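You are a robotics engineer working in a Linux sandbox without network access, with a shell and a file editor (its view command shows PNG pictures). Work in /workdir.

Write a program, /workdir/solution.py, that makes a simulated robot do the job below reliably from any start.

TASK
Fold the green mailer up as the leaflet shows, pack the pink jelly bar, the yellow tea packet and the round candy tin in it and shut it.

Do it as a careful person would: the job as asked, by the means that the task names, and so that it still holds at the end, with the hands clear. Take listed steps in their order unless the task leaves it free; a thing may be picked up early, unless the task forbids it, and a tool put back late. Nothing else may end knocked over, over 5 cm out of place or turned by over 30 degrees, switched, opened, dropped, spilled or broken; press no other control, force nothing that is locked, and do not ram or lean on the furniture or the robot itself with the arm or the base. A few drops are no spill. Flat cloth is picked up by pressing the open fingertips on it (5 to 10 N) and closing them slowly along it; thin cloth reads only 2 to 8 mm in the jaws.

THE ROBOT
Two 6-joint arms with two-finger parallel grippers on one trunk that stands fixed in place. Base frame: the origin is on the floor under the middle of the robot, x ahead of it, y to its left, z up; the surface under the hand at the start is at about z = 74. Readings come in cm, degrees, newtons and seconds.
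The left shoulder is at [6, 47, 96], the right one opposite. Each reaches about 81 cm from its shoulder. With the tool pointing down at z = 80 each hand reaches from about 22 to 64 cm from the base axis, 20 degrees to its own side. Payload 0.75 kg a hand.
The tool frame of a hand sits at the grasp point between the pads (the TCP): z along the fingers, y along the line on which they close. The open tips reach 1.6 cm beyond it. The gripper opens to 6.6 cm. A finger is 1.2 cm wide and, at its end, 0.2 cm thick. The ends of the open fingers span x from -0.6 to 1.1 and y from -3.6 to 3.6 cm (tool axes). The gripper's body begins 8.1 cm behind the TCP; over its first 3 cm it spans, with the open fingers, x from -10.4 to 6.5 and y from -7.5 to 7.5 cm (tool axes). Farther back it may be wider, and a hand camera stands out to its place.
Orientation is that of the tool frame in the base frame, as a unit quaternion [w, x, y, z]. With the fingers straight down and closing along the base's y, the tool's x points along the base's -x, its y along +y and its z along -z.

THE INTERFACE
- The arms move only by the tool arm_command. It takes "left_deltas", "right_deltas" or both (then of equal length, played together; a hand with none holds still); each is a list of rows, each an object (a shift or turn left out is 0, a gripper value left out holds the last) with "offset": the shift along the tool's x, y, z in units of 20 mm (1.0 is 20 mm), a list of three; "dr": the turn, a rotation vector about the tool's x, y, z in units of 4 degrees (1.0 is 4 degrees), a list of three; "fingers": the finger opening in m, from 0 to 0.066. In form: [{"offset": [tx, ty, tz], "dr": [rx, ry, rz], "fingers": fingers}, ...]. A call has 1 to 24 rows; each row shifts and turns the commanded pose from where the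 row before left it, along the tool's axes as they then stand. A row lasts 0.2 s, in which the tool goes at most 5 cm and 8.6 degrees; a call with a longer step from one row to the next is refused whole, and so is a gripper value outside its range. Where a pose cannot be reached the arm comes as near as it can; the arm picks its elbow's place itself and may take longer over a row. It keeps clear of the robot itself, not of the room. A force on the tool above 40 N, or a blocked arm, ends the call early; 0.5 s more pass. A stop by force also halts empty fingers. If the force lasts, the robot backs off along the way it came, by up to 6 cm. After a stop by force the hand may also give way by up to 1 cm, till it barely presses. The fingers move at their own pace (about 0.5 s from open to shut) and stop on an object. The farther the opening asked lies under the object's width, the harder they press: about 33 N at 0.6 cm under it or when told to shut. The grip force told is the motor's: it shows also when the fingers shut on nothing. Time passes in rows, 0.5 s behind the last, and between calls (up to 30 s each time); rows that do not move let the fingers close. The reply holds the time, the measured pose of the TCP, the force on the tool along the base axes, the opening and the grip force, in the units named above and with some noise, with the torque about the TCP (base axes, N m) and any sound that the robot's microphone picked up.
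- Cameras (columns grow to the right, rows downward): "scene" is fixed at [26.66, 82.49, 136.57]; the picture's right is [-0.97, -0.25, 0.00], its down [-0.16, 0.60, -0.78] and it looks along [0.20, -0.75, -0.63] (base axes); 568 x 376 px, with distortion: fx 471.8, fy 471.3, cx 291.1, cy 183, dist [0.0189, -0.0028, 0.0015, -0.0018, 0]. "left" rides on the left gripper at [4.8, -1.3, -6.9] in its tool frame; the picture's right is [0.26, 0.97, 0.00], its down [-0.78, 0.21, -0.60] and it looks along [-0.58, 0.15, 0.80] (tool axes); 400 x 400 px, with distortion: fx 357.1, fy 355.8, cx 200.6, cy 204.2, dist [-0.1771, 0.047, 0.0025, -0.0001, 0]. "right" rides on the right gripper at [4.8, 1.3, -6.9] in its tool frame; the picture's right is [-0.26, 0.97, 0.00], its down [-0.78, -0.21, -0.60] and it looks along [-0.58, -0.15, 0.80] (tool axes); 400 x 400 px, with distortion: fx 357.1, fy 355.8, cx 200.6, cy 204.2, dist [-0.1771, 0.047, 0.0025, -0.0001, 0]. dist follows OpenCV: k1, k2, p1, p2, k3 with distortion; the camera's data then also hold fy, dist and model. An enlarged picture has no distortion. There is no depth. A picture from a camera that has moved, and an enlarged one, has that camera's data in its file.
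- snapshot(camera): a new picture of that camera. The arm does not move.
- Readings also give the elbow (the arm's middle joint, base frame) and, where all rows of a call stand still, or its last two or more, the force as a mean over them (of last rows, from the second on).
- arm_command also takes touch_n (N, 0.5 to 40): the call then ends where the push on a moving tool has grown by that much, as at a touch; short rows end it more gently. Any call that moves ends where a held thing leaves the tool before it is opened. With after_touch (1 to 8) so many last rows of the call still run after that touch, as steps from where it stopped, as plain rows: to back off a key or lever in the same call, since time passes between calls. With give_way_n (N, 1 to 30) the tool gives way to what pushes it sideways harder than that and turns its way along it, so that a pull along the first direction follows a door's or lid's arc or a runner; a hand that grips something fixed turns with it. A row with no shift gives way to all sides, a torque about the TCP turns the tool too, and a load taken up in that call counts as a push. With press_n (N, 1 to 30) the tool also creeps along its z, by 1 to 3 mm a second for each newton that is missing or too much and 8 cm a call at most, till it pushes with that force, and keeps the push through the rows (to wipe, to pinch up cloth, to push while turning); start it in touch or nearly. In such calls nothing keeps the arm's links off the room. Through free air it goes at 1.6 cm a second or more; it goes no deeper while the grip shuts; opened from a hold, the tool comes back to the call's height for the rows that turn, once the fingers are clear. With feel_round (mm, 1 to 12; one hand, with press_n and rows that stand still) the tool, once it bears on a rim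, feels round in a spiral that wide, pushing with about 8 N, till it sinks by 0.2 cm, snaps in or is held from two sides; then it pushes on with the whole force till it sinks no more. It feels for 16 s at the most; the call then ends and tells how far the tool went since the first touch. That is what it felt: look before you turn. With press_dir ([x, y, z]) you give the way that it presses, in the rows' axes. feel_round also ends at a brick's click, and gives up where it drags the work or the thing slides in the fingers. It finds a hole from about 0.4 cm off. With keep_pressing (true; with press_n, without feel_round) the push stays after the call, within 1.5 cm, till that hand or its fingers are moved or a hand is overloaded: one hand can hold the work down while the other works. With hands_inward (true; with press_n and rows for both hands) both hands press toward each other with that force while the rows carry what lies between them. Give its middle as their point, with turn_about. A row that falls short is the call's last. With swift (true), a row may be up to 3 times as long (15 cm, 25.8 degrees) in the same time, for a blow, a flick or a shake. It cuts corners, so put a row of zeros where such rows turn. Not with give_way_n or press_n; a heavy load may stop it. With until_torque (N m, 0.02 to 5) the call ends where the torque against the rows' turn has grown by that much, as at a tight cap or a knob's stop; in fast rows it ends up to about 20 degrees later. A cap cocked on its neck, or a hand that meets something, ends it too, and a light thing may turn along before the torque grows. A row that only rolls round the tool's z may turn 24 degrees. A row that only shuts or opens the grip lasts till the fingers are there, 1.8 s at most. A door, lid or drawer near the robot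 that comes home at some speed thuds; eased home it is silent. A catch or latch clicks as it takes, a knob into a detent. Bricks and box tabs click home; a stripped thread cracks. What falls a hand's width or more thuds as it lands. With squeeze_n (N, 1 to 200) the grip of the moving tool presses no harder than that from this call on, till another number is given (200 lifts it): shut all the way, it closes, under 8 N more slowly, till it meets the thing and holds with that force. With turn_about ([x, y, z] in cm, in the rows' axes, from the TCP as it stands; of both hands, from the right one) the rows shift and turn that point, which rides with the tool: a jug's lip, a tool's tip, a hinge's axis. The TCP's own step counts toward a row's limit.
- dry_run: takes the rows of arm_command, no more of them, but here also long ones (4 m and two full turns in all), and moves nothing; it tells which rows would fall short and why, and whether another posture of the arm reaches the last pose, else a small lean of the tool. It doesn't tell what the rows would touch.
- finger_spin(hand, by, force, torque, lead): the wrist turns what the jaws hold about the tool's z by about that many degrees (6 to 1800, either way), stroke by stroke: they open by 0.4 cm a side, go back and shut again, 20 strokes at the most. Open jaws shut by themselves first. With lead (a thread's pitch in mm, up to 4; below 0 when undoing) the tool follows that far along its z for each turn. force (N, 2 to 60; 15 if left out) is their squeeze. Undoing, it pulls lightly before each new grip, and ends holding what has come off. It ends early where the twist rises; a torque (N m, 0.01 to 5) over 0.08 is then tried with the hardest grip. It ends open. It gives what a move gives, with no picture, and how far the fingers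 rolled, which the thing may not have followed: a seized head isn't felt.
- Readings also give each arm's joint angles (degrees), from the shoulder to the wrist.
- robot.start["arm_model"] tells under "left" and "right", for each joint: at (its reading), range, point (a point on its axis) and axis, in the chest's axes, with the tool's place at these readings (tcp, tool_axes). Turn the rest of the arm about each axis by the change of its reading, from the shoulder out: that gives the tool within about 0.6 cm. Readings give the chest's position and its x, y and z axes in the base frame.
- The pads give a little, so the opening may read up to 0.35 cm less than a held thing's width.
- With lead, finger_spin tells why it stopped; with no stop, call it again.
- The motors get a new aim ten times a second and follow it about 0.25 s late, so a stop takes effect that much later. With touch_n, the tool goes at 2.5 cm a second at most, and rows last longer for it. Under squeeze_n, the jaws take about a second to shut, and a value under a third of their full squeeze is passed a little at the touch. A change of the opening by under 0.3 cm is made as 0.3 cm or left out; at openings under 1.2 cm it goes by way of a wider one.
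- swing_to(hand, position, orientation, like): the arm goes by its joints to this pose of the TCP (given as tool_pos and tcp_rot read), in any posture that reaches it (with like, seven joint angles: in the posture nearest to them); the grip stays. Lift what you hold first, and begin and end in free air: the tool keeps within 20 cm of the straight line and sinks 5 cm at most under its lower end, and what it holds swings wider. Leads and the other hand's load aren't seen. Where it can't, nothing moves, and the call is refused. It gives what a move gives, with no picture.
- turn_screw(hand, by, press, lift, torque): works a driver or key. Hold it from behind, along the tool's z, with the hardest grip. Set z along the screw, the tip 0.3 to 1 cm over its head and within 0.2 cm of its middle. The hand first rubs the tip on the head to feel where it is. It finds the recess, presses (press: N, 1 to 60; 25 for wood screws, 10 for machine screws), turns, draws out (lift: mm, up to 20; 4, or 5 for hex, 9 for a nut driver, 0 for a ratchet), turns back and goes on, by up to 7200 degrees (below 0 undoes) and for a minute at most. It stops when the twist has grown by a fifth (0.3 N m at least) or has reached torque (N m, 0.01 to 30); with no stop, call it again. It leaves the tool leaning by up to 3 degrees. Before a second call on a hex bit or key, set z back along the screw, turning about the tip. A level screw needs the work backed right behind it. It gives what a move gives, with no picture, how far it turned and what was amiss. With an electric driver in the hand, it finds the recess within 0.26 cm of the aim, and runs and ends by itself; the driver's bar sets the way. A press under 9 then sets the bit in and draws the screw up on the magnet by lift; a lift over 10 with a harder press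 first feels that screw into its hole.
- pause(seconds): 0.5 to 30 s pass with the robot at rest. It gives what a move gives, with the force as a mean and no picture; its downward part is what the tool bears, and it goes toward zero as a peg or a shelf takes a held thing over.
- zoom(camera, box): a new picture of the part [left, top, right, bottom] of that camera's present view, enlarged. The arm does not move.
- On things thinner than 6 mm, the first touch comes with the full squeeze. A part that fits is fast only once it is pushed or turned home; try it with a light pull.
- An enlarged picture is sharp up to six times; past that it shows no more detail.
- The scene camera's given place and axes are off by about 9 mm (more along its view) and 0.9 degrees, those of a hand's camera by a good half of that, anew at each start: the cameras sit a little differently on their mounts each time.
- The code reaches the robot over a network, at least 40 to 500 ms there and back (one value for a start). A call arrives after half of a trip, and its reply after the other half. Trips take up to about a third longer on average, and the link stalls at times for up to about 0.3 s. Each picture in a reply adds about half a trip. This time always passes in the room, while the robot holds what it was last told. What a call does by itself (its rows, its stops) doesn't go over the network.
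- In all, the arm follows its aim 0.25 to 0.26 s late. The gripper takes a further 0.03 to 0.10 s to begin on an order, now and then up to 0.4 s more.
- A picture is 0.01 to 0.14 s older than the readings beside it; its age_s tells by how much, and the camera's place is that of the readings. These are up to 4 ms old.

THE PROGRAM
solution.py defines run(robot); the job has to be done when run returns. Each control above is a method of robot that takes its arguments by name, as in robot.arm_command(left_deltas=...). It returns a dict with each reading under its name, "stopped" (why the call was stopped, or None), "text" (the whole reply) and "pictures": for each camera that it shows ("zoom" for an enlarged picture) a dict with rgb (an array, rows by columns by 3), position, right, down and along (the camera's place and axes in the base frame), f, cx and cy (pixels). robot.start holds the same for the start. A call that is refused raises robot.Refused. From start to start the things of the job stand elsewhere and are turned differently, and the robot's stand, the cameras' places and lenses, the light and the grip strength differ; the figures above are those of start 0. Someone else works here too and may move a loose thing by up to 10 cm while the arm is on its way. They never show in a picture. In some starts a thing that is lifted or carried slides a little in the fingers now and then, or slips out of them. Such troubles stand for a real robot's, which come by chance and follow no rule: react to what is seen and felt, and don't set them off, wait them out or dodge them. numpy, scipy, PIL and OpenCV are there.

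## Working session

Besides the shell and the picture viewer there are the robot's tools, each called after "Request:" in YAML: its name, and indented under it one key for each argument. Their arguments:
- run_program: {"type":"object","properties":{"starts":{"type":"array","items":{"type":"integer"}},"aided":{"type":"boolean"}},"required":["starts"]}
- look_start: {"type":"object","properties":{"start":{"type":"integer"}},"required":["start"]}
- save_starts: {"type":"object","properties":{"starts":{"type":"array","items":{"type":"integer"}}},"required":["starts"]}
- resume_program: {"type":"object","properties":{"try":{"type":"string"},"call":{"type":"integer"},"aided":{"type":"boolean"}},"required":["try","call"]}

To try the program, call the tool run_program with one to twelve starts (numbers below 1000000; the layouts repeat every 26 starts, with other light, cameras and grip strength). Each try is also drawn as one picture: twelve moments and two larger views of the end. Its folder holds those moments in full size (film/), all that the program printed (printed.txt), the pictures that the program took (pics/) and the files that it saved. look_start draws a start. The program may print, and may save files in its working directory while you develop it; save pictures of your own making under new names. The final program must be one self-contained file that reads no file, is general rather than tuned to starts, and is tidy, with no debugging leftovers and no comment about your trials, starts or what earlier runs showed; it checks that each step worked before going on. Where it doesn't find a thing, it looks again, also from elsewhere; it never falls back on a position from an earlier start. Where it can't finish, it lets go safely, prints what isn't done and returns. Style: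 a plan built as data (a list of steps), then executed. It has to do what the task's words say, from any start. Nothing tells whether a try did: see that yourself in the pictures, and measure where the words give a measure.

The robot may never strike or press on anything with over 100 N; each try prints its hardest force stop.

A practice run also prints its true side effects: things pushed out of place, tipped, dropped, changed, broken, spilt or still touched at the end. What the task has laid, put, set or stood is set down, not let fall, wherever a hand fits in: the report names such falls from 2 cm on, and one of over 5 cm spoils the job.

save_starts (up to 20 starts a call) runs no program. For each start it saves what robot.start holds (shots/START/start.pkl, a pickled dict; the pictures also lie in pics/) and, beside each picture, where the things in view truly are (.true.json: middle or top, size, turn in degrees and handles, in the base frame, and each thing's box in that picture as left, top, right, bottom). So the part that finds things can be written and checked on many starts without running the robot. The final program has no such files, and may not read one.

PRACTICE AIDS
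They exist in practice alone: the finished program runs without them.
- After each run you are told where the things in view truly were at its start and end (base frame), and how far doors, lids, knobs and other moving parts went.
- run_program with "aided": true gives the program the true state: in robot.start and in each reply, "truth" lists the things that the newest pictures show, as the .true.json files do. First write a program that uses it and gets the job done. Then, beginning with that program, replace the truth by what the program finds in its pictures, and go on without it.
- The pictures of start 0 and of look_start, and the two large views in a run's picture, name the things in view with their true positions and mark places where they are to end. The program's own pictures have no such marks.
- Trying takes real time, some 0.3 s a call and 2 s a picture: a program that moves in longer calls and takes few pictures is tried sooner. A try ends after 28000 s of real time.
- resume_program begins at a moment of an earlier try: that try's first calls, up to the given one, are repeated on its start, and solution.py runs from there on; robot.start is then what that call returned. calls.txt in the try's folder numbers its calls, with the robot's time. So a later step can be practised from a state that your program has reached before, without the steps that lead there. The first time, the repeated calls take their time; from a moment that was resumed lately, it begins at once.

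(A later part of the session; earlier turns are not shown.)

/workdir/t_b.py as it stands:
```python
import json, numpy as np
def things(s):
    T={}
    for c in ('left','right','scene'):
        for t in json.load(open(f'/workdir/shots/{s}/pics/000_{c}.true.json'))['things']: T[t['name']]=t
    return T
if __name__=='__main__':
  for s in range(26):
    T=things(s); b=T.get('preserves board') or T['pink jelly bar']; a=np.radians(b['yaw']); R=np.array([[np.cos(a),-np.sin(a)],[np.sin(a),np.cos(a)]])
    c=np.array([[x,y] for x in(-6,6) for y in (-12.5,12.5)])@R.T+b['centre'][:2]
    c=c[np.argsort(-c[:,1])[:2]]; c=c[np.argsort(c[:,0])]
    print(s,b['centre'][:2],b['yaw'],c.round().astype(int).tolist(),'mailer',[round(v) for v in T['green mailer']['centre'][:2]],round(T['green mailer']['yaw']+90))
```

```bash
cd /workdir && export OMP_NUM_THREADS=1 TAKES=1; (python t_kin.py $(seq 0 12) > kin_a.txt 2>&1 &  python t_kin.py $(seq 13 25) > kin_b.txt 2>&1; wait); cut -c1-200 kin_a.txt kin_b.txt
```

```text
0 sim866 cpu28 gap1.6@1 s2 d9 t10 3r0,4l0,5l0,5r0,6l1,8l7,10l5,11r7,15l8,18r8 
1 sim880 cpu27 gap1.6@1 s2s2 d9 t9 3r0,4r0,5r0,6l1,8l7,10l5,11r7,15l8,18r8 
2 sim838 cpu25 gap1.6@1 s2 d10 t9 3r0,4l5,5r0,6l1,8l7,10l5,11r7,15l8,18r8 
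3 sim881 cpu28 gap1.6@1 s2 d10 t10 3r0,4l0,5r0,6l1,8l7,10l5,11r7,15l3,15l8,18r8 
4 sim824 cpu27 gap1.6@1  d12 t9 3r0,4l0,5r0,6l1,8l7,10l5,11r7,15l8,18r8 
5 sim872 cpu31 gap1.6@1 s2 d11 t10 3r0,4l5,5l0,5r0,6l1,8l7,10l5,11r7,15l8,18r8 
6 sim880 cpu27 gap1.6@1 s2s2 d11 t9 3r0,4r0,5r0,6l1,8l7,10l5,11r7,15l8,18r8 
7 sim828 cpu25 gap1.6@1 s2 d8 t9 3r0,4l0,5r0,6l1,8l7,10l5,11r7,15l8,18r8 
8 sim865 cpu28 gap1.6@1 s2 d12 t9 3r0,4l0,5r0,6l1,8l7,10l5,11r7,15l8,18r8 
9 sim854 cpu26 gap1.6@1 s2 d13 t9 3r0,4r0,5r0,6l1,8l7,10l5,11r7,15l8,18r8 
10 sim894 cpu28 gap1.6@1 s2s2 d12 t9 3r0,4r0,5r0,6l1,8l7,10l5,11r7,15l8,18r8 
11 sim842 cpu26 gap1.6@1  d12 t9 3r0,4l3,5r0,6l1,8l7,10l5,11r7,15l8,18r8 
12 sim944 cpu40 gap1.6@1 s2s2 d14 t12 3r0,4l5,5l0,5r0,6l1,8l3,8l3,8l7,10l5,11r7,15l8,18r8 8:board-0.4
13 sim974 cpu41 gap1.6@1 s2 d16 t14 3r0,4r0,5l0,5r0,6l1,8l7,10l5,11r7,12l5,13l1,14l1,15l3,15l8,18r8 12:board-0.1 14:board-0.1
14 sim835 cpu27 gap1.6@1  d11 t9 3r0,4l3,5r0,6l1,8l7,10l5,11r7,15l8,18r8 
15 sim856 cpu28 gap1.6@1 s2 d11 t9 3r0,4l6,5r0,6l1,8l7,10l5,11r7,15l8,18r8 
16 sim854 cpu26 gap1.6@1 s2 d9 t9 3r0,4r0,5r0,6l1,8l7,10l5,11r7,15l8,18r8 
17 sim923 cpu38 gap1.6@1 s2 d14 t12 3r0,4l5,5l0,5r0,6l1,8l7,10l5,11r7,13l1,14l1,15l8,18r8 
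18 sim863 cpu26 gap1.6@1 s2 d10 t9 3r0,4l5,5r0,6l1,8l7,10l5,11r7,15l8,18r8 
19 sim891 cpu28 gap1.6@1 s2s2 d11 t9 3r0,4l6,5r0,6l1,8l7,10l5,11r7,15l8,18r8 
20 sim877 cpu27 gap1.6@1 s2 d12 t9 3r0,4r0,5r0,6l1,8l7,10l5,11r7,15l8,18r8 
21 sim866 cpu26 gap1.6@1 s2 d13 t9 3r0,4l0,5r0,6l1,8l7,10l5,11r7,15l8,18r8 
22 sim898 cpu28 gap1.6@1 s2s2 d11 t9 3r0,4l6,5r0,6l1,8l7,10l5,11r7,15l8,18r8 1:-0.3(r.reach-0.1,r.j2-0.3)
23 sim878 cpu29 gap1.6@1 s2 d12 t10 3r0,4r0,5r0,6l1,8l7,10l5,11r7,13l3,15l8,18r8 8:board-0.1
24 sim894 cpu31 gap1.6@1 s2 d14 t10 3r0,4l0,5r0,6l1,8l7,10l5,11r7,13l3,15l8,18r8 1:board-0.1
25 sim859 cpu26 gap1.6@1 s2 d10 t9 3r0,4l0,5r0,6l1,8l7,10l5,11r7,15l8,18r8 
```

```bash
cd /workdir && export OMP_NUM_THREADS=1 SHOVE=1; (python t_kin.py $(seq 0 12) > kin_a.txt 2>&1 &  python t_kin.py $(seq 13 25) > kin_b.txt 2>&1; wait); cut -c1-260 kin_a.txt kin_b.txt; unset SHOVE; python t_k3.py 068_start69 5 8 2>&1 | tail -12 | cut -c1-200
```

```text
0 sim251 cpu4 gap1.6@1 s2 d0 t0  ~2 !2:right limit [ 53.  70.  32.  23.  46. -44.]@[play, play] FAILED
1 sim254 cpu4 gap1.6@1 s2s2 d0 t0  ~2 !2:right hand does not reach@[play, play] FAILED
2 sim917 cpu33 gap1.6@1 s2 d12 t12  ~6 ~11 ~14 ~17 ~18
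3 sim960 cpu33 gap1.6@1 s2 d13 t13  ~7 ~8 ~10 ~13 ~14 ~17 17:-0.2(l.body-0.2)
4 sim897 cpu30 gap1.6@1  d13 t12  ~4 ~7 ~17 ~18
5 sim978 cpu33 gap1.6@1 s2 d14 t14  ~4 ~5 ~6 ~8 ~9 ~10 ~16 ~17 ~18 ~19 4:board-0.6
6 sim942 cpu32 gap1.6@1 s2s2 d13 t11  ~3 ~7 ~10 ~13
7 sim953 cpu35 gap1.6@1 s2 d13 t14  ~4 ~5 ~7 ~13 ~17 ~18 ~20
8 sim985 cpu35 gap1.6@1 s2 d12 t16  ~4 ~7 ~10 ~11 ~14 ~17 ~19 ~20
9 sim911 cpu35 gap1.6@1 s2 d14 t12  ~7 ~8 ~10 ~13
10 sim253 cpu4 gap1.6@1 s2s2 d0 t0  ~2 !2:right hand does not reach@[play, play] FAILED
11 sim931 cpu40 gap1.6@1  d11 t14  ~3 ~5 ~6 ~9 ~11 ~17
12 sim273 cpu5 gap1.6@1 s2s2 d0 t0  ~2 !2:right limit [ 60.  72.  25.  28.  60. -73.]@[play, play] FAILED
13 sim1006 cpu47 gap1.6@1 s2 d17 t15  ~3 ~8 ~10 12:board-0.1 13:board-0.1 14:board-0.1
14 sim860 cpu24 gap1.6@1  d11 t10  ~10 ~18 ~19
15 sim921 cpu32 gap1.6@1 s2 d12 t11  ~2 ~5 ~6 ~12 ~14 ~15
16 sim227 cpu3 gap1.6@1 s2 d0 t0  ~2 !2:right hand does not reach@[play, play] FAILED
17 sim988 cpu47 gap1.6@1 s2 d14 t16  ~3 ~11 ~13 ~15 ~18
18 sim993 cpu38 gap1.6@1 s2 d14 t16  ~2 ~5 ~7 ~16 ~19 ~20
19 sim999 cpu43 gap1.6@1 s2s2s2 d13 t13  ~3 ~8 ~10 ~14 ~15 ~18
20 sim929 cpu37 gap1.6@1 s2 d13 t11  ~3 ~4 ~5 ~8 ~11 ~14 ~18
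21 sim915 cpu31 gap1.6@1 s2 d13 t11  ~3 ~6 ~10 ~19 ~20
22 sim938 cpu35 gap1.6@1 s2s2 d13 t12  1:-0.3(r.reach-0.1,r.j2-0.3) ~7 ~13
23 sim994 cpu43 gap1.6@1 s2 d14 t15  ~7 ~10 ~11 ~12 ~14 ~18
24 sim224 cpu3 gap1.6@1 s2 d0 t0  ~2 !2:right hand does not reach@[play, play] FAILED 1:board-0.1
25 sim946 cpu34 gap1.6@1 s2 d12 t12  ~4 ~8 ~10 ~14 ~17 17:-0.1(l.body-0.1) ~18
  drag [37. 20. -2.] [ 47.  21. -16.] (['left'],)
== 8 roll the right side wall in and lock it
  spot roll_side go [ 47.  21. -16.] -> [35.  9. 44.] -1.2 r.board-1.2,c.board-0.8
  spot hold roll_side [ 47.  21. -16.] -> [ 45.   19.5 -10. ] 0.4 r.reach0.7,r.pitch0.8,r.board0.4
  spot best_place bring [ 47.  21. -16.] -> [ 45.  18. -34.] 1.2 
  drag [ 47.  21. -16.] [ 45.  18. -34.] (['left'],)
  spot hold roll_side [ 45.  18. -34.] -> [ 45.  18. -34.] 1.2 
  take left (2.2, 4.15, 48, -90) 9.0
  spot best_place bring [ 45.  18. -35.] -> [ 45.  18. -34.] 1.2 
  drag [ 45.  18. -35.] [ 45.  18. -34.] (['left'],)
  spot best_place bring [ 45.  18. -34.] -> [33. 12.  4.] 0.2 l.body0.6,r.reach0.4,c.board0.2
  drag [ 45.  18. -34.] [33. 12.  4.] (['left', 'right'],)
```

```bash
cd /workdir && cat src/motion.py src/cell.py
```

```text
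class Trouble(Exception):
    """A step did not work and cannot be repeated."""


class Stopped(Trouble):
    """A move was cut short."""


def off_body(hand, pose, opening, margin=0.0):
    x, _, z = apply(pose, hand_shape(hand, np.ceil(opening))[2]).T
    return not np.any((x < 17.8 + margin) & (z < 83.8 + margin))


class Arm:
    """Keeps track of one arm's commanded pose and aims past each joint's friction and sag."""

    def __init__(self, hand, start):
        self.hand = hand
        self.kin = Kinematics(hand, start)
        self.trim = np.zeros((2, 6))
        self.way = np.zeros(6)
        self.offset = np.zeros(6)
        self.read(start)
        self.aim = self.pose.copy()
        self.opening = 6.6
        self.goal = None
        self.unsure = True

    def read(self, reply):
        w, x, y, z = reply[self.hand + "_tcp_rot"]
        self.pose = frame(Rotation.from_quat([x, y, z, w]).as_matrix(), reply[self.hand + "_tool_pos"])
        self.q = self.kin.joints(reply[self.hand + "_joint angles"])
        solved = self.kin.solve(self.pose)
        if solved is not None and np.abs(solved - self.q).max() < np.radians(0.4):
            self.q = (self.q + 2 * solved) / 3
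        self.width = reply[self.hand + "_gripper_width"]
        self.grip = reply[self.hand + "_gripper_force"]
        self.force = np.array(reply[self.hand + "_force"])

    def lose(self):
        """After a stop the commanded pose is only roughly known."""
        self.aim, self.goal, self.unsure = self.kin.pose(self.q + self.lead(self.q, 0) / 2), None, True

    @property
    def true(self):
        return self.kin.pose(self.q + self.offset)

    def solve(self, pose):
        q = self.kin.solve(pose)
        return None if q is None else q - self.offset

    def allows(self, q, opening):
        """Whether the robot takes an aim for these true joint angles: in range and clear of its own body."""
        limits = np.maximum(np.radians([360, 69, 360, 170, 120, 170]), np.abs(self.q) + 1e-3)
        if q is None or np.any(np.abs(q - self.offset) > limits):
            return False
        return off_body(self.hand, self.kin.pose(q - self.offset), opening, 0.6)

    def lead(self, q, way):
        """How far the command must lie ahead of the joints for them to move this way (0: to rest)."""
        reach = np.hypot(*(self.kin.links(q)[1] - self.kin.shoulder)[:2])
        rising = np.radians([0.2, -0.15, 0.12, 0.2, 0.2, 0.2]) + self.trim[0]
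        falling = np.radians([-0.18, -0.1 - 0.044 * reach, -0.7, -0.18, -0.33, -0.22]) + self.trim[1]
        return (rising + falling) / 2 + way * (rising - falling) / 2

    def commands(self, last, path, rest):
        """Commanded poses that make the joints follow a path of joint angles."""
        aims = []
        for q in path:
            step = q - last
            moving = np.abs(step) > np.radians(0.03)
            self.way = np.where(moving, np.sign(step), self.way)
            last = np.where(moving, q, last)
            aims.append(self.kin.pose(q + self.lead(q, self.way)))
        if rest:
            aims += [aims[-1]] * 2 + [self.kin.pose(path[-1] + self.lead(path[-1], 0.4 * self.way))]
        return aims

    def learn(self, start, goal):
        """After a move through free air: take over part of what the joints have missed."""
        for j in np.flatnonzero(np.abs(self.q - start) > np.radians(0.15)):
            miss = np.clip(goal[j] - self.q[j], -0.006, 0.006)
            self.trim[0 if self.way[j] > 0 else 1, j] += 0.3 * miss
        self.trim = np.clip(self.trim, -0.01, 0.01)

    def row(self, aim, opening):
        shift = self.aim[:3, :3].T @ (aim[:3, 3] - self.aim[:3, 3])
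        turn = np.degrees(rotvec(self.aim[:3, :3].T @ aim[:3, :3]))
        self.aim = aim
        return {"offset": (shift / 2).tolist(), "dr": (turn / 4).tolist(), "fingers": float(np.clip(opening, 0, 6.6)) / 100}


class Arms:
    """Plays paths of tool poses, as the motors read them, on one or both arms."""

    def __init__(self, robot):
        self.robot = robot
        self.arm = {hand: Arm(hand, robot.start) for hand in HANDS}
        self.text = ""

    def __getitem__(self, hand):
        return self.arm[hand]

    def take(self, reply):
        for arm in self.arm.values():
            arm.read(reply)
        self.text += reply["text"]
        return reply

    def swing(self, hand, pose):
        """Go by the joints; this also sets the commanded pose to a known value."""
        x, y, z, w = Rotation.from_matrix(pose[:3, :3]).as_quat()
        arm = self.arm[hand]
        like = np.insert(np.degrees(arm.kin.solve(pose)) * arm.kin.sense, 2, 0.0)
        self.take(self.robot.swing_to(hand=hand, position=pose[:3, 3].tolist(), orientation=[w, x, y, z],
                                      like=like.tolist()))
        arm.aim, arm.goal, arm.unsure = pose.copy(), None, False

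    def settle(self, hand):
        """In free air: where the hand is not where it was sent, set its commanded pose anew."""
        arm = self.arm[hand]
        if arm.unsure or arm.goal is not None and np.any(np.array(gap(arm.kin.pose(arm.goal), arm.pose)) > (0.8, 2.5)):
            try:
                self.swing(hand, arm.kin.pose(arm.q + arm.lead(arm.q, 0)))
            except self.robot.Refused:
                arm.unsure = True
            arm.goal = arm.q

    def play(self, paths, openings=None, pushes=None, rest=True, free=False, **options):
        """Each path has one pose a row; openings (cm) are one value or one a row."""
        count = max(len(path) for path in paths.values())
        aims, grips, joints, before = {}, {}, {}, {}
        for hand, path in paths.items():
            arm = self.arm[hand]
            joints[hand] = [arm.solve(pose) for pose in list(path) + [path[-1]] * (count - len(path))]
            if any(q is None for q in joints[hand]):
                raise Trouble(f"the {hand} hand does not reach")
            for k, (point, force) in enumerate((pushes or {}).get(hand, [])):
                if np.any(force):
                    joints[hand][k] = joints[hand][k] + arm.kin.give(joints[hand][k] + arm.offset, point, force)
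            joints[hand][len(path):] = [joints[hand][len(path) - 1]] * (count - len(path))
            before[hand] = arm.q if arm.goal is None else arm.goal
            arm.goal = joints[hand][-1]
            aims[hand] = arm.commands(before[hand], joints[hand], rest)
            grip = list(np.atleast_1d((openings or {}).get(hand, arm.opening)))
            grips[hand] = grip + [grip[-1]] * (len(aims[hand]) - len(grip))
            if not all(off_body(hand, aim, width) for aim, width in zip(aims[hand], grips[hand])):
                arm.goal = None
                raise Trouble(f"the {hand} hand would meet the robot")
            arm.opening = grip[-1]
        rows = {hand: [] for hand in paths}
        for k in range(len(next(iter(aims.values())))):
            starts = {hand: self.arm[hand].aim for hand in paths}
            parts = int(max(max(d / 4.8, a / 8.3) for d, a in (gap(starts[h], aims[h][k]) for h in paths))) + 1
            for part in range(1, parts + 1):
                for hand in paths:
                    rows[hand].append(self.arm[hand].row(blend(starts[hand], aims[hand][k], part / parts), grips[hand][k]))
        total = len(next(iter(rows.values())))
        for chunk in np.array_split(np.arange(total), (total + 23) // 24):
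            deltas = {hand + "_deltas": [rows[hand][k] for k in chunk] for hand in paths}
            reply = self.take(self.robot.arm_command(**deltas, **options))
            if reply["stopped"] or "out of reach" in reply["text"]:
                slipped = "left the tool" in (reply["stopped"] or "")
                for hand in paths if slipped else HANDS:
                    self.arm[hand].lose()
                if slipped:
                    return reply
                raise Stopped(reply["stopped"] or "a hand fell short")
        if free:
            for hand in paths:
                self.arm[hand].learn(before[hand], joints[hand][-1])
        return reply


def line(A, B, step=3.0, turn=7.0):
    """Poses from A (left out) to B, at most step cm and turn degrees apart."""
    distance, angle = gap(A, B)
    count = int(max(distance / step, angle / turn)) + 1
    return [blend(A, B, (k + 1) / count) for k in range(count)]


def tool_axes(roll, lean=(0, 0)):
    """Fingers down with the hand's camera looking along the bearing roll (degrees); lean then moves
    the wrist over by so many degrees toward x and y."""
    return rot(np.radians([-lean[1], lean[0], 0])) @ rz(np.radians(roll)) @ np.diag([-1.0, 1.0, -1.0])


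# A key is one pose of a hand in the mailer's frame: the place of a fingertip (finger -1 or 1; 0 is midway between
# them), the hand's roll and lean, the opening, and the force with which the tip pushes.
POINT, ROLL, LEAN, OPENING, FINGER, PUSH = slice(0, 3), 3, slice(4, 6), 6, 7, slice(8, 11)
OPEN = 6.6


def key(point, roll=0, lean=(0, 0), opening=0, finger=0, push=(0, 0, 0)):
    return np.array([*point, roll, *lean, opening, finger, *push], float)


def moved(k, shift=(0, 0, 0), push=(0, 0, 0), opening=None):
    return key(k[POINT] + shift, k[ROLL], k[LEAN], k[OPENING] if opening is None else opening, k[FINGER], push)


def mirror(k, side):
    return k * [1, side, 1, side, 1, side, 1, side, 1, side, 1]


def key_pose(k):
    R = tool_axes(k[ROLL], k[LEAN])
    return frame(R, k[POINT] - R @ (TIP + [0, k[FINGER] * k[OPENING] / 2, 0]))


def carried(k, T):
    """The key after a rigid motion."""
    axes = T[:3, :3] @ tool_axes(k[ROLL], k[LEAN])
    lean = np.degrees(np.arccos(min(-axes[2, 2], 1))) * unit(1e-9 - axes[:2, 2])
    rest = tool_axes(k[ROLL], lean).T @ axes
    return key(apply(T, k[POINT]), k[ROLL] - np.degrees(np.arctan2(rest[1, 0], rest[0, 0])), lean,
               k[OPENING], k[FINGER], k[PUSH])


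def turned(k, point, turn):
    """The key turned about a point by a rotation vector (degrees)."""
    R = rot(np.radians(turn))
    return carried(k, frame(R, point - R @ point))


def set_on(k, level, force=0):
    """The key raised or lowered till the fingers bear on this level."""
    lowest = apply(key_pose(k), np.vstack(hand_hulls("left", k[OPENING])[:2]))[:, 2].min()
    return moved(k, (0, 0, level - lowest), (0, 0, -force))


def between(a, b, step, turn):
    count = int(max(np.linalg.norm(b[POINT] - a[POINT]) / step, gap(key_pose(a), key_pose(b))[1] / turn,
                    abs(b[ROLL] - a[ROLL]) / turn, abs(b[OPENING] - a[OPENING]) / 1.6,
                    np.abs(b[PUSH] - a[PUSH]).max() / 6)) + 1
    return [a + (b - a) * (k + 1) / count for k in range(count)]


def standing(places):
    """The mailer's frame for a place on the table (x, y, heading), or for each of several."""
    x, y, heading = np.moveaxis(np.asarray(places, float), -1, 0)
    c, s, o = np.cos(np.radians(heading)), np.sin(np.radians(heading)), 0 * x
    return np.stack([c, -s, o, x, s, c, o, y, o, o, o + 1, o + TABLE_Z, o, o, o, o + 1], axis=-1).reshape(*x.shape, 4, 4)


def side_of(hand):
    return 1 if hand == "left" else -1


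def other(hand):
    return HANDS[hand == "left"]


class Cell:
    """Both arms, what is known of the things on the table, and moves among them."""

    HOME = {"left": frame(tool_axes(0), (24, 52, 96)), "right": frame(tool_axes(0), (28, -30, 100))}

    def __init__(self, robot):
        self.robot = robot
        self.arms = Arms(robot)
        self.box = np.eye(4)
        self.folds = dict.fromkeys(NAMES[1:], 0.0)
        self.things = {}
        self.keys = {hand: key((0, 0, 30)) for hand in HANDS}
        self.load = {}
        self.idle = set(HANDS)
        self.staying = set()
        self.holder = None
        self.table_x = self.leaflet_x = self.board = None

    def arm_points(self, hand):
        arm = self.arms[hand]
        elbow, wrist, pose = arm.kin.links(arm.q + arm.offset)
        forearm = np.linspace(wrist, elbow, 12)[:, None] + 4 * np.vstack([np.eye(3), -np.eye(3)])
        return np.vstack([apply(pose, hand_shape(hand, round(arm.opening))[2]), forearm.reshape(-1, 3)])

    def card_points(self, **folds):
        frames = panel_frames(self.folds | folds, self.box)
        return np.vstack([apply(frames[name], points) for name, points in CARD_POINTS.items()])

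    def obstacles(self, hand):
        return np.vstack([self.card_points(), self.arm_points(other(hand)), *self.things.values()])

    def clearance(self, hand, pose, opening, cloud):
        planes, corners, _ = hand_shape(hand, round(2 * max(opening, self.arms[hand].width * (hand in self.load))) / 2)
        if hand in self.load:
            planes, corners = planes + [self.load[hand][0]], np.vstack([corners, self.load[hand][1]])
        local = apply(inverse(pose), cloud)
        local = local[(np.abs(local - [-2.5, 0, -9]) < [13, 11, 14]).all(axis=1)]
        x, _, z = apply(pose, corners).T
        gaps = [3.0, z.min() - TABLE_Z, (self.leaflet_x + 0.3 * (z - TABLE_Z) - x).min()]
        if len(local):
            gaps += [(local @ part[:, :3].T + part[:, 3]).max(axis=1).min() for part in planes]
        return min(gaps)

    def route(self, hand, goal, opening):
        """Joint paths through free air from where the hand is to a pose: away, across, and in."""
        arm, cloud = self.arms[hand], self.obstacles(hand)
        ends = [arm.q + arm.offset, arm.kin.solve(goal)]
        if not arm.allows(ends[1], opening):
            raise Trouble(f"the {hand} hand does not reach")
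        openings = [arm.opening, opening]

        def stretch(a, b):
            fine = [arm.kin.pose(a + (b - a) * t) for t in np.linspace(0, 1, 5)]
            count = int(4 * max(max(d / 3.8, t / 7.6) for d, t in map(gap, fine, fine[1:]))) + 1
            return list(np.linspace(a, b, count + 1)[1:])

        def free(a, b, widths, margins):
            count = 2 * len(stretch(a, b))
            for t in np.random.default_rng(0).permutation(count) + 1:
                q = a + (b - a) * t / count
                margin = margins[0] + (margins[1] - margins[0]) * t / count
                if any(not arm.allows(q, w) or self.clearance(hand, arm.kin.pose(q), w, cloud) < margin for w in widths):
                    return False
            return True

        gates = []
        for q, width in zip(ends, openings):
            pose = arm.kin.pose(q)
            near = min(self.clearance(hand, pose, width, cloud) - 0.3, 1.2)
            inward = unit((arm.kin.shoulder - pose[:3, 3]) * [1, 1, 0])
            shifts = [UP * up - pose[:3, 2] * back + inward * pull
                      for up, back, pull in product((0, 2.5, 6, 11, 17), (0, 3, 8), (0, 6))]
            tries = [(np.linalg.norm(s), arm.kin.solve(frame(pose[:3, :3], pose[:3, 3] + s))) for s in shifts]
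            gates.append([(cost, gate) for cost, gate in tries
                          if arm.allows(gate, width) and free(q, gate, [width], (min(near, 0.3), 1.2))])
        pairs = sorted(product(*gates), key=lambda pair: pair[0][0] + pair[1][0])
        for middle in ([], [arm.kin.solve(self.HOME[hand])]):
            for (_, first), (_, last) in pairs:
                stops = [first, *middle, last]
                if all(free(a, b, set(openings), (1.2, 1.2)) for a, b in zip(stops, stops[1:])):
                    away = stretch(ends[0], first) if first is not ends[0] else []
                    across = sum((stretch(a, b) for a, b in zip(stops, stops[1:])), [])
                    path = away + across + stretch(last, ends[1])
                    return [arm.kin.pose(q) for q in path], [openings[0]] * len(away) + [opening]
        raise Trouble(f"the {hand} hand finds no free way")

    def reach(self, hand, pose, opening):
        self.arms.settle(hand)
        path, openings = self.route(hand, pose, opening)
        self.arms.play({hand: path}, {hand: openings}, free=True)

    def travel(self, hand, k):
        self.idle.discard(hand)
        self.reach(hand, self.box @ key_pose(k), k[OPENING])
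        self.keys[hand] = k

    def park(self, hand):
        self.reach(hand, self.HOME[hand], OPEN)
        self.idle.add(hand)

    def make_way(self, hand, poses, *clouds):
        """Park the other hand if it is idle and near any of these poses or points."""
        if other(hand) in self.idle:
            own = np.vstack([*clouds, *(apply(pose, hand_shape(hand, OPEN)[2][::4]) for pose in poses)])
            if KDTree(self.arm_points(other(hand))).query(own, distance_upper_bound=5)[0].min() < 5:
                self.park(other(hand))

    def follow(self, hand, keys, step=1.5, turn=7.5, grip=None, rest=False, **options):
        """Move from the hand's last key through these, pushing as they say."""
        rows = []
        for k in keys:
            rows += between(self.keys[hand], k, step, turn)
            self.keys[hand] = k
        self.arms.play({hand: [self.box @ key_pose(k) for k in rows]},
                       {hand: [k[OPENING] for k in rows] if grip is None else grip},
                       {hand: [(apply(self.box, k[POINT]), self.box[:3, :3] @ k[PUSH]) for k in rows]}, rest, **options)

    def regrip(self, hand):
        """Note where a gripping hand truly is on the mailer."""
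        k = self.keys[hand]
        self.keys[hand] = carried(k, inverse(self.box) @ self.arms[hand].true @ inverse(key_pose(k)))
        return self.keys[hand]

    def play(self, moves):
        for hand, keys, options in moves:
            self.make_way(hand, [self.box @ key_pose(k) for k in keys])
            if options is None:
                self.travel(hand, keys[0])
            else:
                self.follow(hand, keys, **options)

    def body_margin(self, places, points):
        """For each place of the mailer (x, y, heading): how far these points of its frame keep from the robot's body."""
        columns, index = np.unique(places * [1, 0, 1], axis=0, return_inverse=True)
        x = standing(columns)[:, 0] @ np.insert(points, 3, 1, axis=1).T
        return np.maximum(x - 18.4, points[:, 2] - 10.4).min(axis=1)[index.ravel()]

    def margins(self, places, points):
        """Likewise: how far they keep from the leaflet, and from the board with its things."""
        points = np.insert(points[points[:, 2] < points[:, 2].min() + 14], 3, 1, axis=1).T
        boxes, height = standing(places), points[2]
        u, v = (np.abs(row @ boxes @ points) for row in inverse(self.board)[:2])
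        outside = np.maximum(u - BOARD[0] / 2, v - BOARD[1] / 2)
        over_board, over_items = (np.minimum(height - top, 8 * (height - top)) for top in (1, 2.8))
        return np.array([self.leaflet_x + 0.3 * height - boxes[:, 0] @ points,
                         np.minimum(np.maximum(outside, over_board), np.maximum(outside + 1.5, over_items))]).min(axis=2)

    def card_room(self, places):
        frames = panel_frames(self.folds)
        outline = np.vstack([apply(frames[name], points) for name, points in OUTLINES.items()])
        leaflet, board = self.margins(places, outline)
        return np.array([self.body_margin(places, outline) + 0.9, leaflet + 1, np.minimum(board - 0.5, 4 * board),
                         places[:, 0] - self.table_x - 3])

    def joint_rooms(self, hand, paths):
        """For each path of tool poses: the room that it has in the arm's reach and in its joints' ranges."""
        arm = self.arms[hand]
        q, spare = arm.kin.solve_all(paths)
        q = np.degrees(q - arm.offset)
        rolls = q[..., [3, 5]]
        flips = (np.abs(np.diff(rolls, axis=1, prepend=rolls[:, :1])) > 150).any(axis=2)
        turn = np.where(flips, -12, 170 - np.abs(rolls).max(axis=2))
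        return np.array([(spare - 1) / 1.5, (68.5 - q[..., 1]) / 2, np.minimum(q[..., 4] - 10, 120 - q[..., 4]) / 3,
                         np.where(turn > 0, turn * np.sin(np.radians(q[..., 4])) / 2, turn / 3)]).min(axis=2)

    def hand_rooms(self, hand, moves, places):
        """For each place of the mailer: the room that this hand's moves have in its joints' ranges and among things.
        A fingertip may push only on the table, and not straight away from the shoulder, where it would dig in."""
        arm, runs = self.arms[hand], []
        for mover, stops, options in moves:
            for k in stops if mover == hand else ():
                runs += [[k]] if options is None or not runs else [runs.pop() + between(last, k, 6, 15)]
                last = k
        if not runs:
            return np.full((1, len(places)), 9.0)
        boxes, keys = standing(places), sum(runs, [])
        joints = np.min([self.joint_rooms(hand, boxes[:, None] @ list(map(key_pose, run))) for run in runs], axis=0)
        poses, shapes = np.array(list(map(key_pose, keys))), [hand_shape(hand, round(k[OPENING])) for k in keys]
        q, _ = arm.kin.solve_all(boxes[joints.min(axis=0).argmax()] @ poses)
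        aims = [pose @ inverse(arm.kin.pose(true)) @ arm.kin.pose(true - arm.offset) for pose, true in zip(poses, q)]
        rooms = [joints, self.body_margin(places, np.vstack([apply(aim, shape[2]) for aim, shape in zip(aims, shapes)])),
                 self.margins(places, np.vstack([apply(pose, shape[1]) for pose, shape in zip(poses, shapes)]))]
        for k in keys:
            if k[PUSH].any():
                tip, push = boxes[:, :2] @ [*k[POINT], 1], boxes[:, :2, :2] @ k[PUSH][:2]
                outward = tip - arm.kin.shoulder[:2]
                digging = np.sum(push * outward, axis=1) / np.linalg.norm(outward, axis=1) / np.linalg.norm(k[PUSH])
                rooms += [tip[:, 0] - self.table_x + 1, 12 * (0.7 - digging)]
        return np.vstack(rooms)

    def way_room(self, places, grips):
        """The room on the way to each of these places for the card and for hands with these keys."""
        ways = np.linspace(self.place(), places, 7, axis=1)
        rooms = [self.card_room(ways[:, 1:-1].reshape(-1, 3))[2:].min(axis=0).reshape(len(places), -1).min(axis=1) + 1.5]
        for hand, k in (grips or {}).items():
            joints = self.joint_rooms(hand, standing(ways) @ key_pose(k))
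            rooms += list(joints + np.minimum(0.7 + 2 * joints, 0.7))
        return np.min(rooms, axis=0)

    def room(self, moves, places=None):
        """The least room (cm) that these moves have where the mailer stands, or that they and the card would have
        at each of these places."""
        where = self.place()[None] if places is None else places
        rooms = np.vstack([self.hand_rooms(hand, moves, where) for hand in HANDS])
        return rooms.min() if places is None else np.vstack([rooms, self.card_room(places)]).min(axis=0)

    def place(self):
        return np.array([*self.box[:2, 3], np.degrees(np.arctan2(self.box[1, 0], self.box[0, 0]))])

    def way_to(self, place):
        """Places on the way there, clear of the robot's body and of the leaflet."""
        places = np.linspace(self.place(), place, int(np.linalg.norm((place - self.place()) / [1.3, 1.3, 4.5])) + 2)
        body, leaflet = np.minimum(self.card_room(places[1:-1])[:2], 0)
        places[1:-1, 0] += np.clip(leaflet - body, -3, 3)
        return places

    def drag(self, place, hands, lift=0.3):
        """Draw the mailer to a place with these hands, which keep their places on it and their pushes."""
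        boxes, paths, pushes = [standing(step) for step in self.way_to(place)], {}, {}
        for hand in hands:
            k = self.keys[hand]
            paths[hand] = [box @ key_pose(moved(k, lift * UP)) for box in boxes] + [boxes[-1] @ key_pose(moved(k, -lift / 3 * UP))]
            tips = np.array([apply(box, k[POINT]) for box in boxes])
            pull = 0.5 * np.linalg.norm(k[PUSH]) * unit(tips[-1] - tips[0] + 1e-6)
            pushes[hand] = [(tip, k[PUSH] + pull) for tip in (*tips, tips[-1])]
        self.make_way(hands[0], paths[hands[0]], apply(boxes[-1] @ inverse(self.box), self.card_points()[::9]))
        self.arms.play(paths, None, pushes)
        self.box = self.arms[hands[0]].true @ inverse(key_pose(self.keys[hands[0]])) if self.holder else boxes[-1]
        self.box = standing(self.place())

    def spot(self, moves, grips=None, headings=range(-50, 61, 10), enough=1.5):
        """The mailer's present place if these moves have enough room there, else a better one near it that hands with
        these keys can draw it to; and the room."""
        here = self.place()
        allowed = min(headings) - 4 < here[2] < max(headings) + 4
        if allowed and self.room(moves) >= enough:
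            return here, self.room(moves)
        places = np.array(list(product(np.arange(26, 53, 2.0), np.arange(-6, 31, 3.0), headings)))
        rough = np.minimum(self.room([(hand, keys[-1:], None) for hand, keys, _ in moves], places), self.way_room(places, grips))
        places = places[rough > min(rough.max(), 2) - 3]
        for _ in range(2):
            places = np.vstack([here, places]) if allowed else places
            effort = np.linalg.norm((places - here) / [1, 1, 4], axis=1)
            rooms = np.minimum(self.room(moves, places), np.where(effort > 0, self.way_room(places, grips), 9))
            order = np.argsort(0.04 * effort + 0.4 * (effort > 0) - np.minimum(rooms, 2.2))
            best = places[order[0]], rooms[order[0]]
            places = (places[order[:4], None] + list(product((-1, 0, 1), (-1.5, 0, 1.5), (-4, 0, 4)))).reshape(-1, 3)
        return best
```

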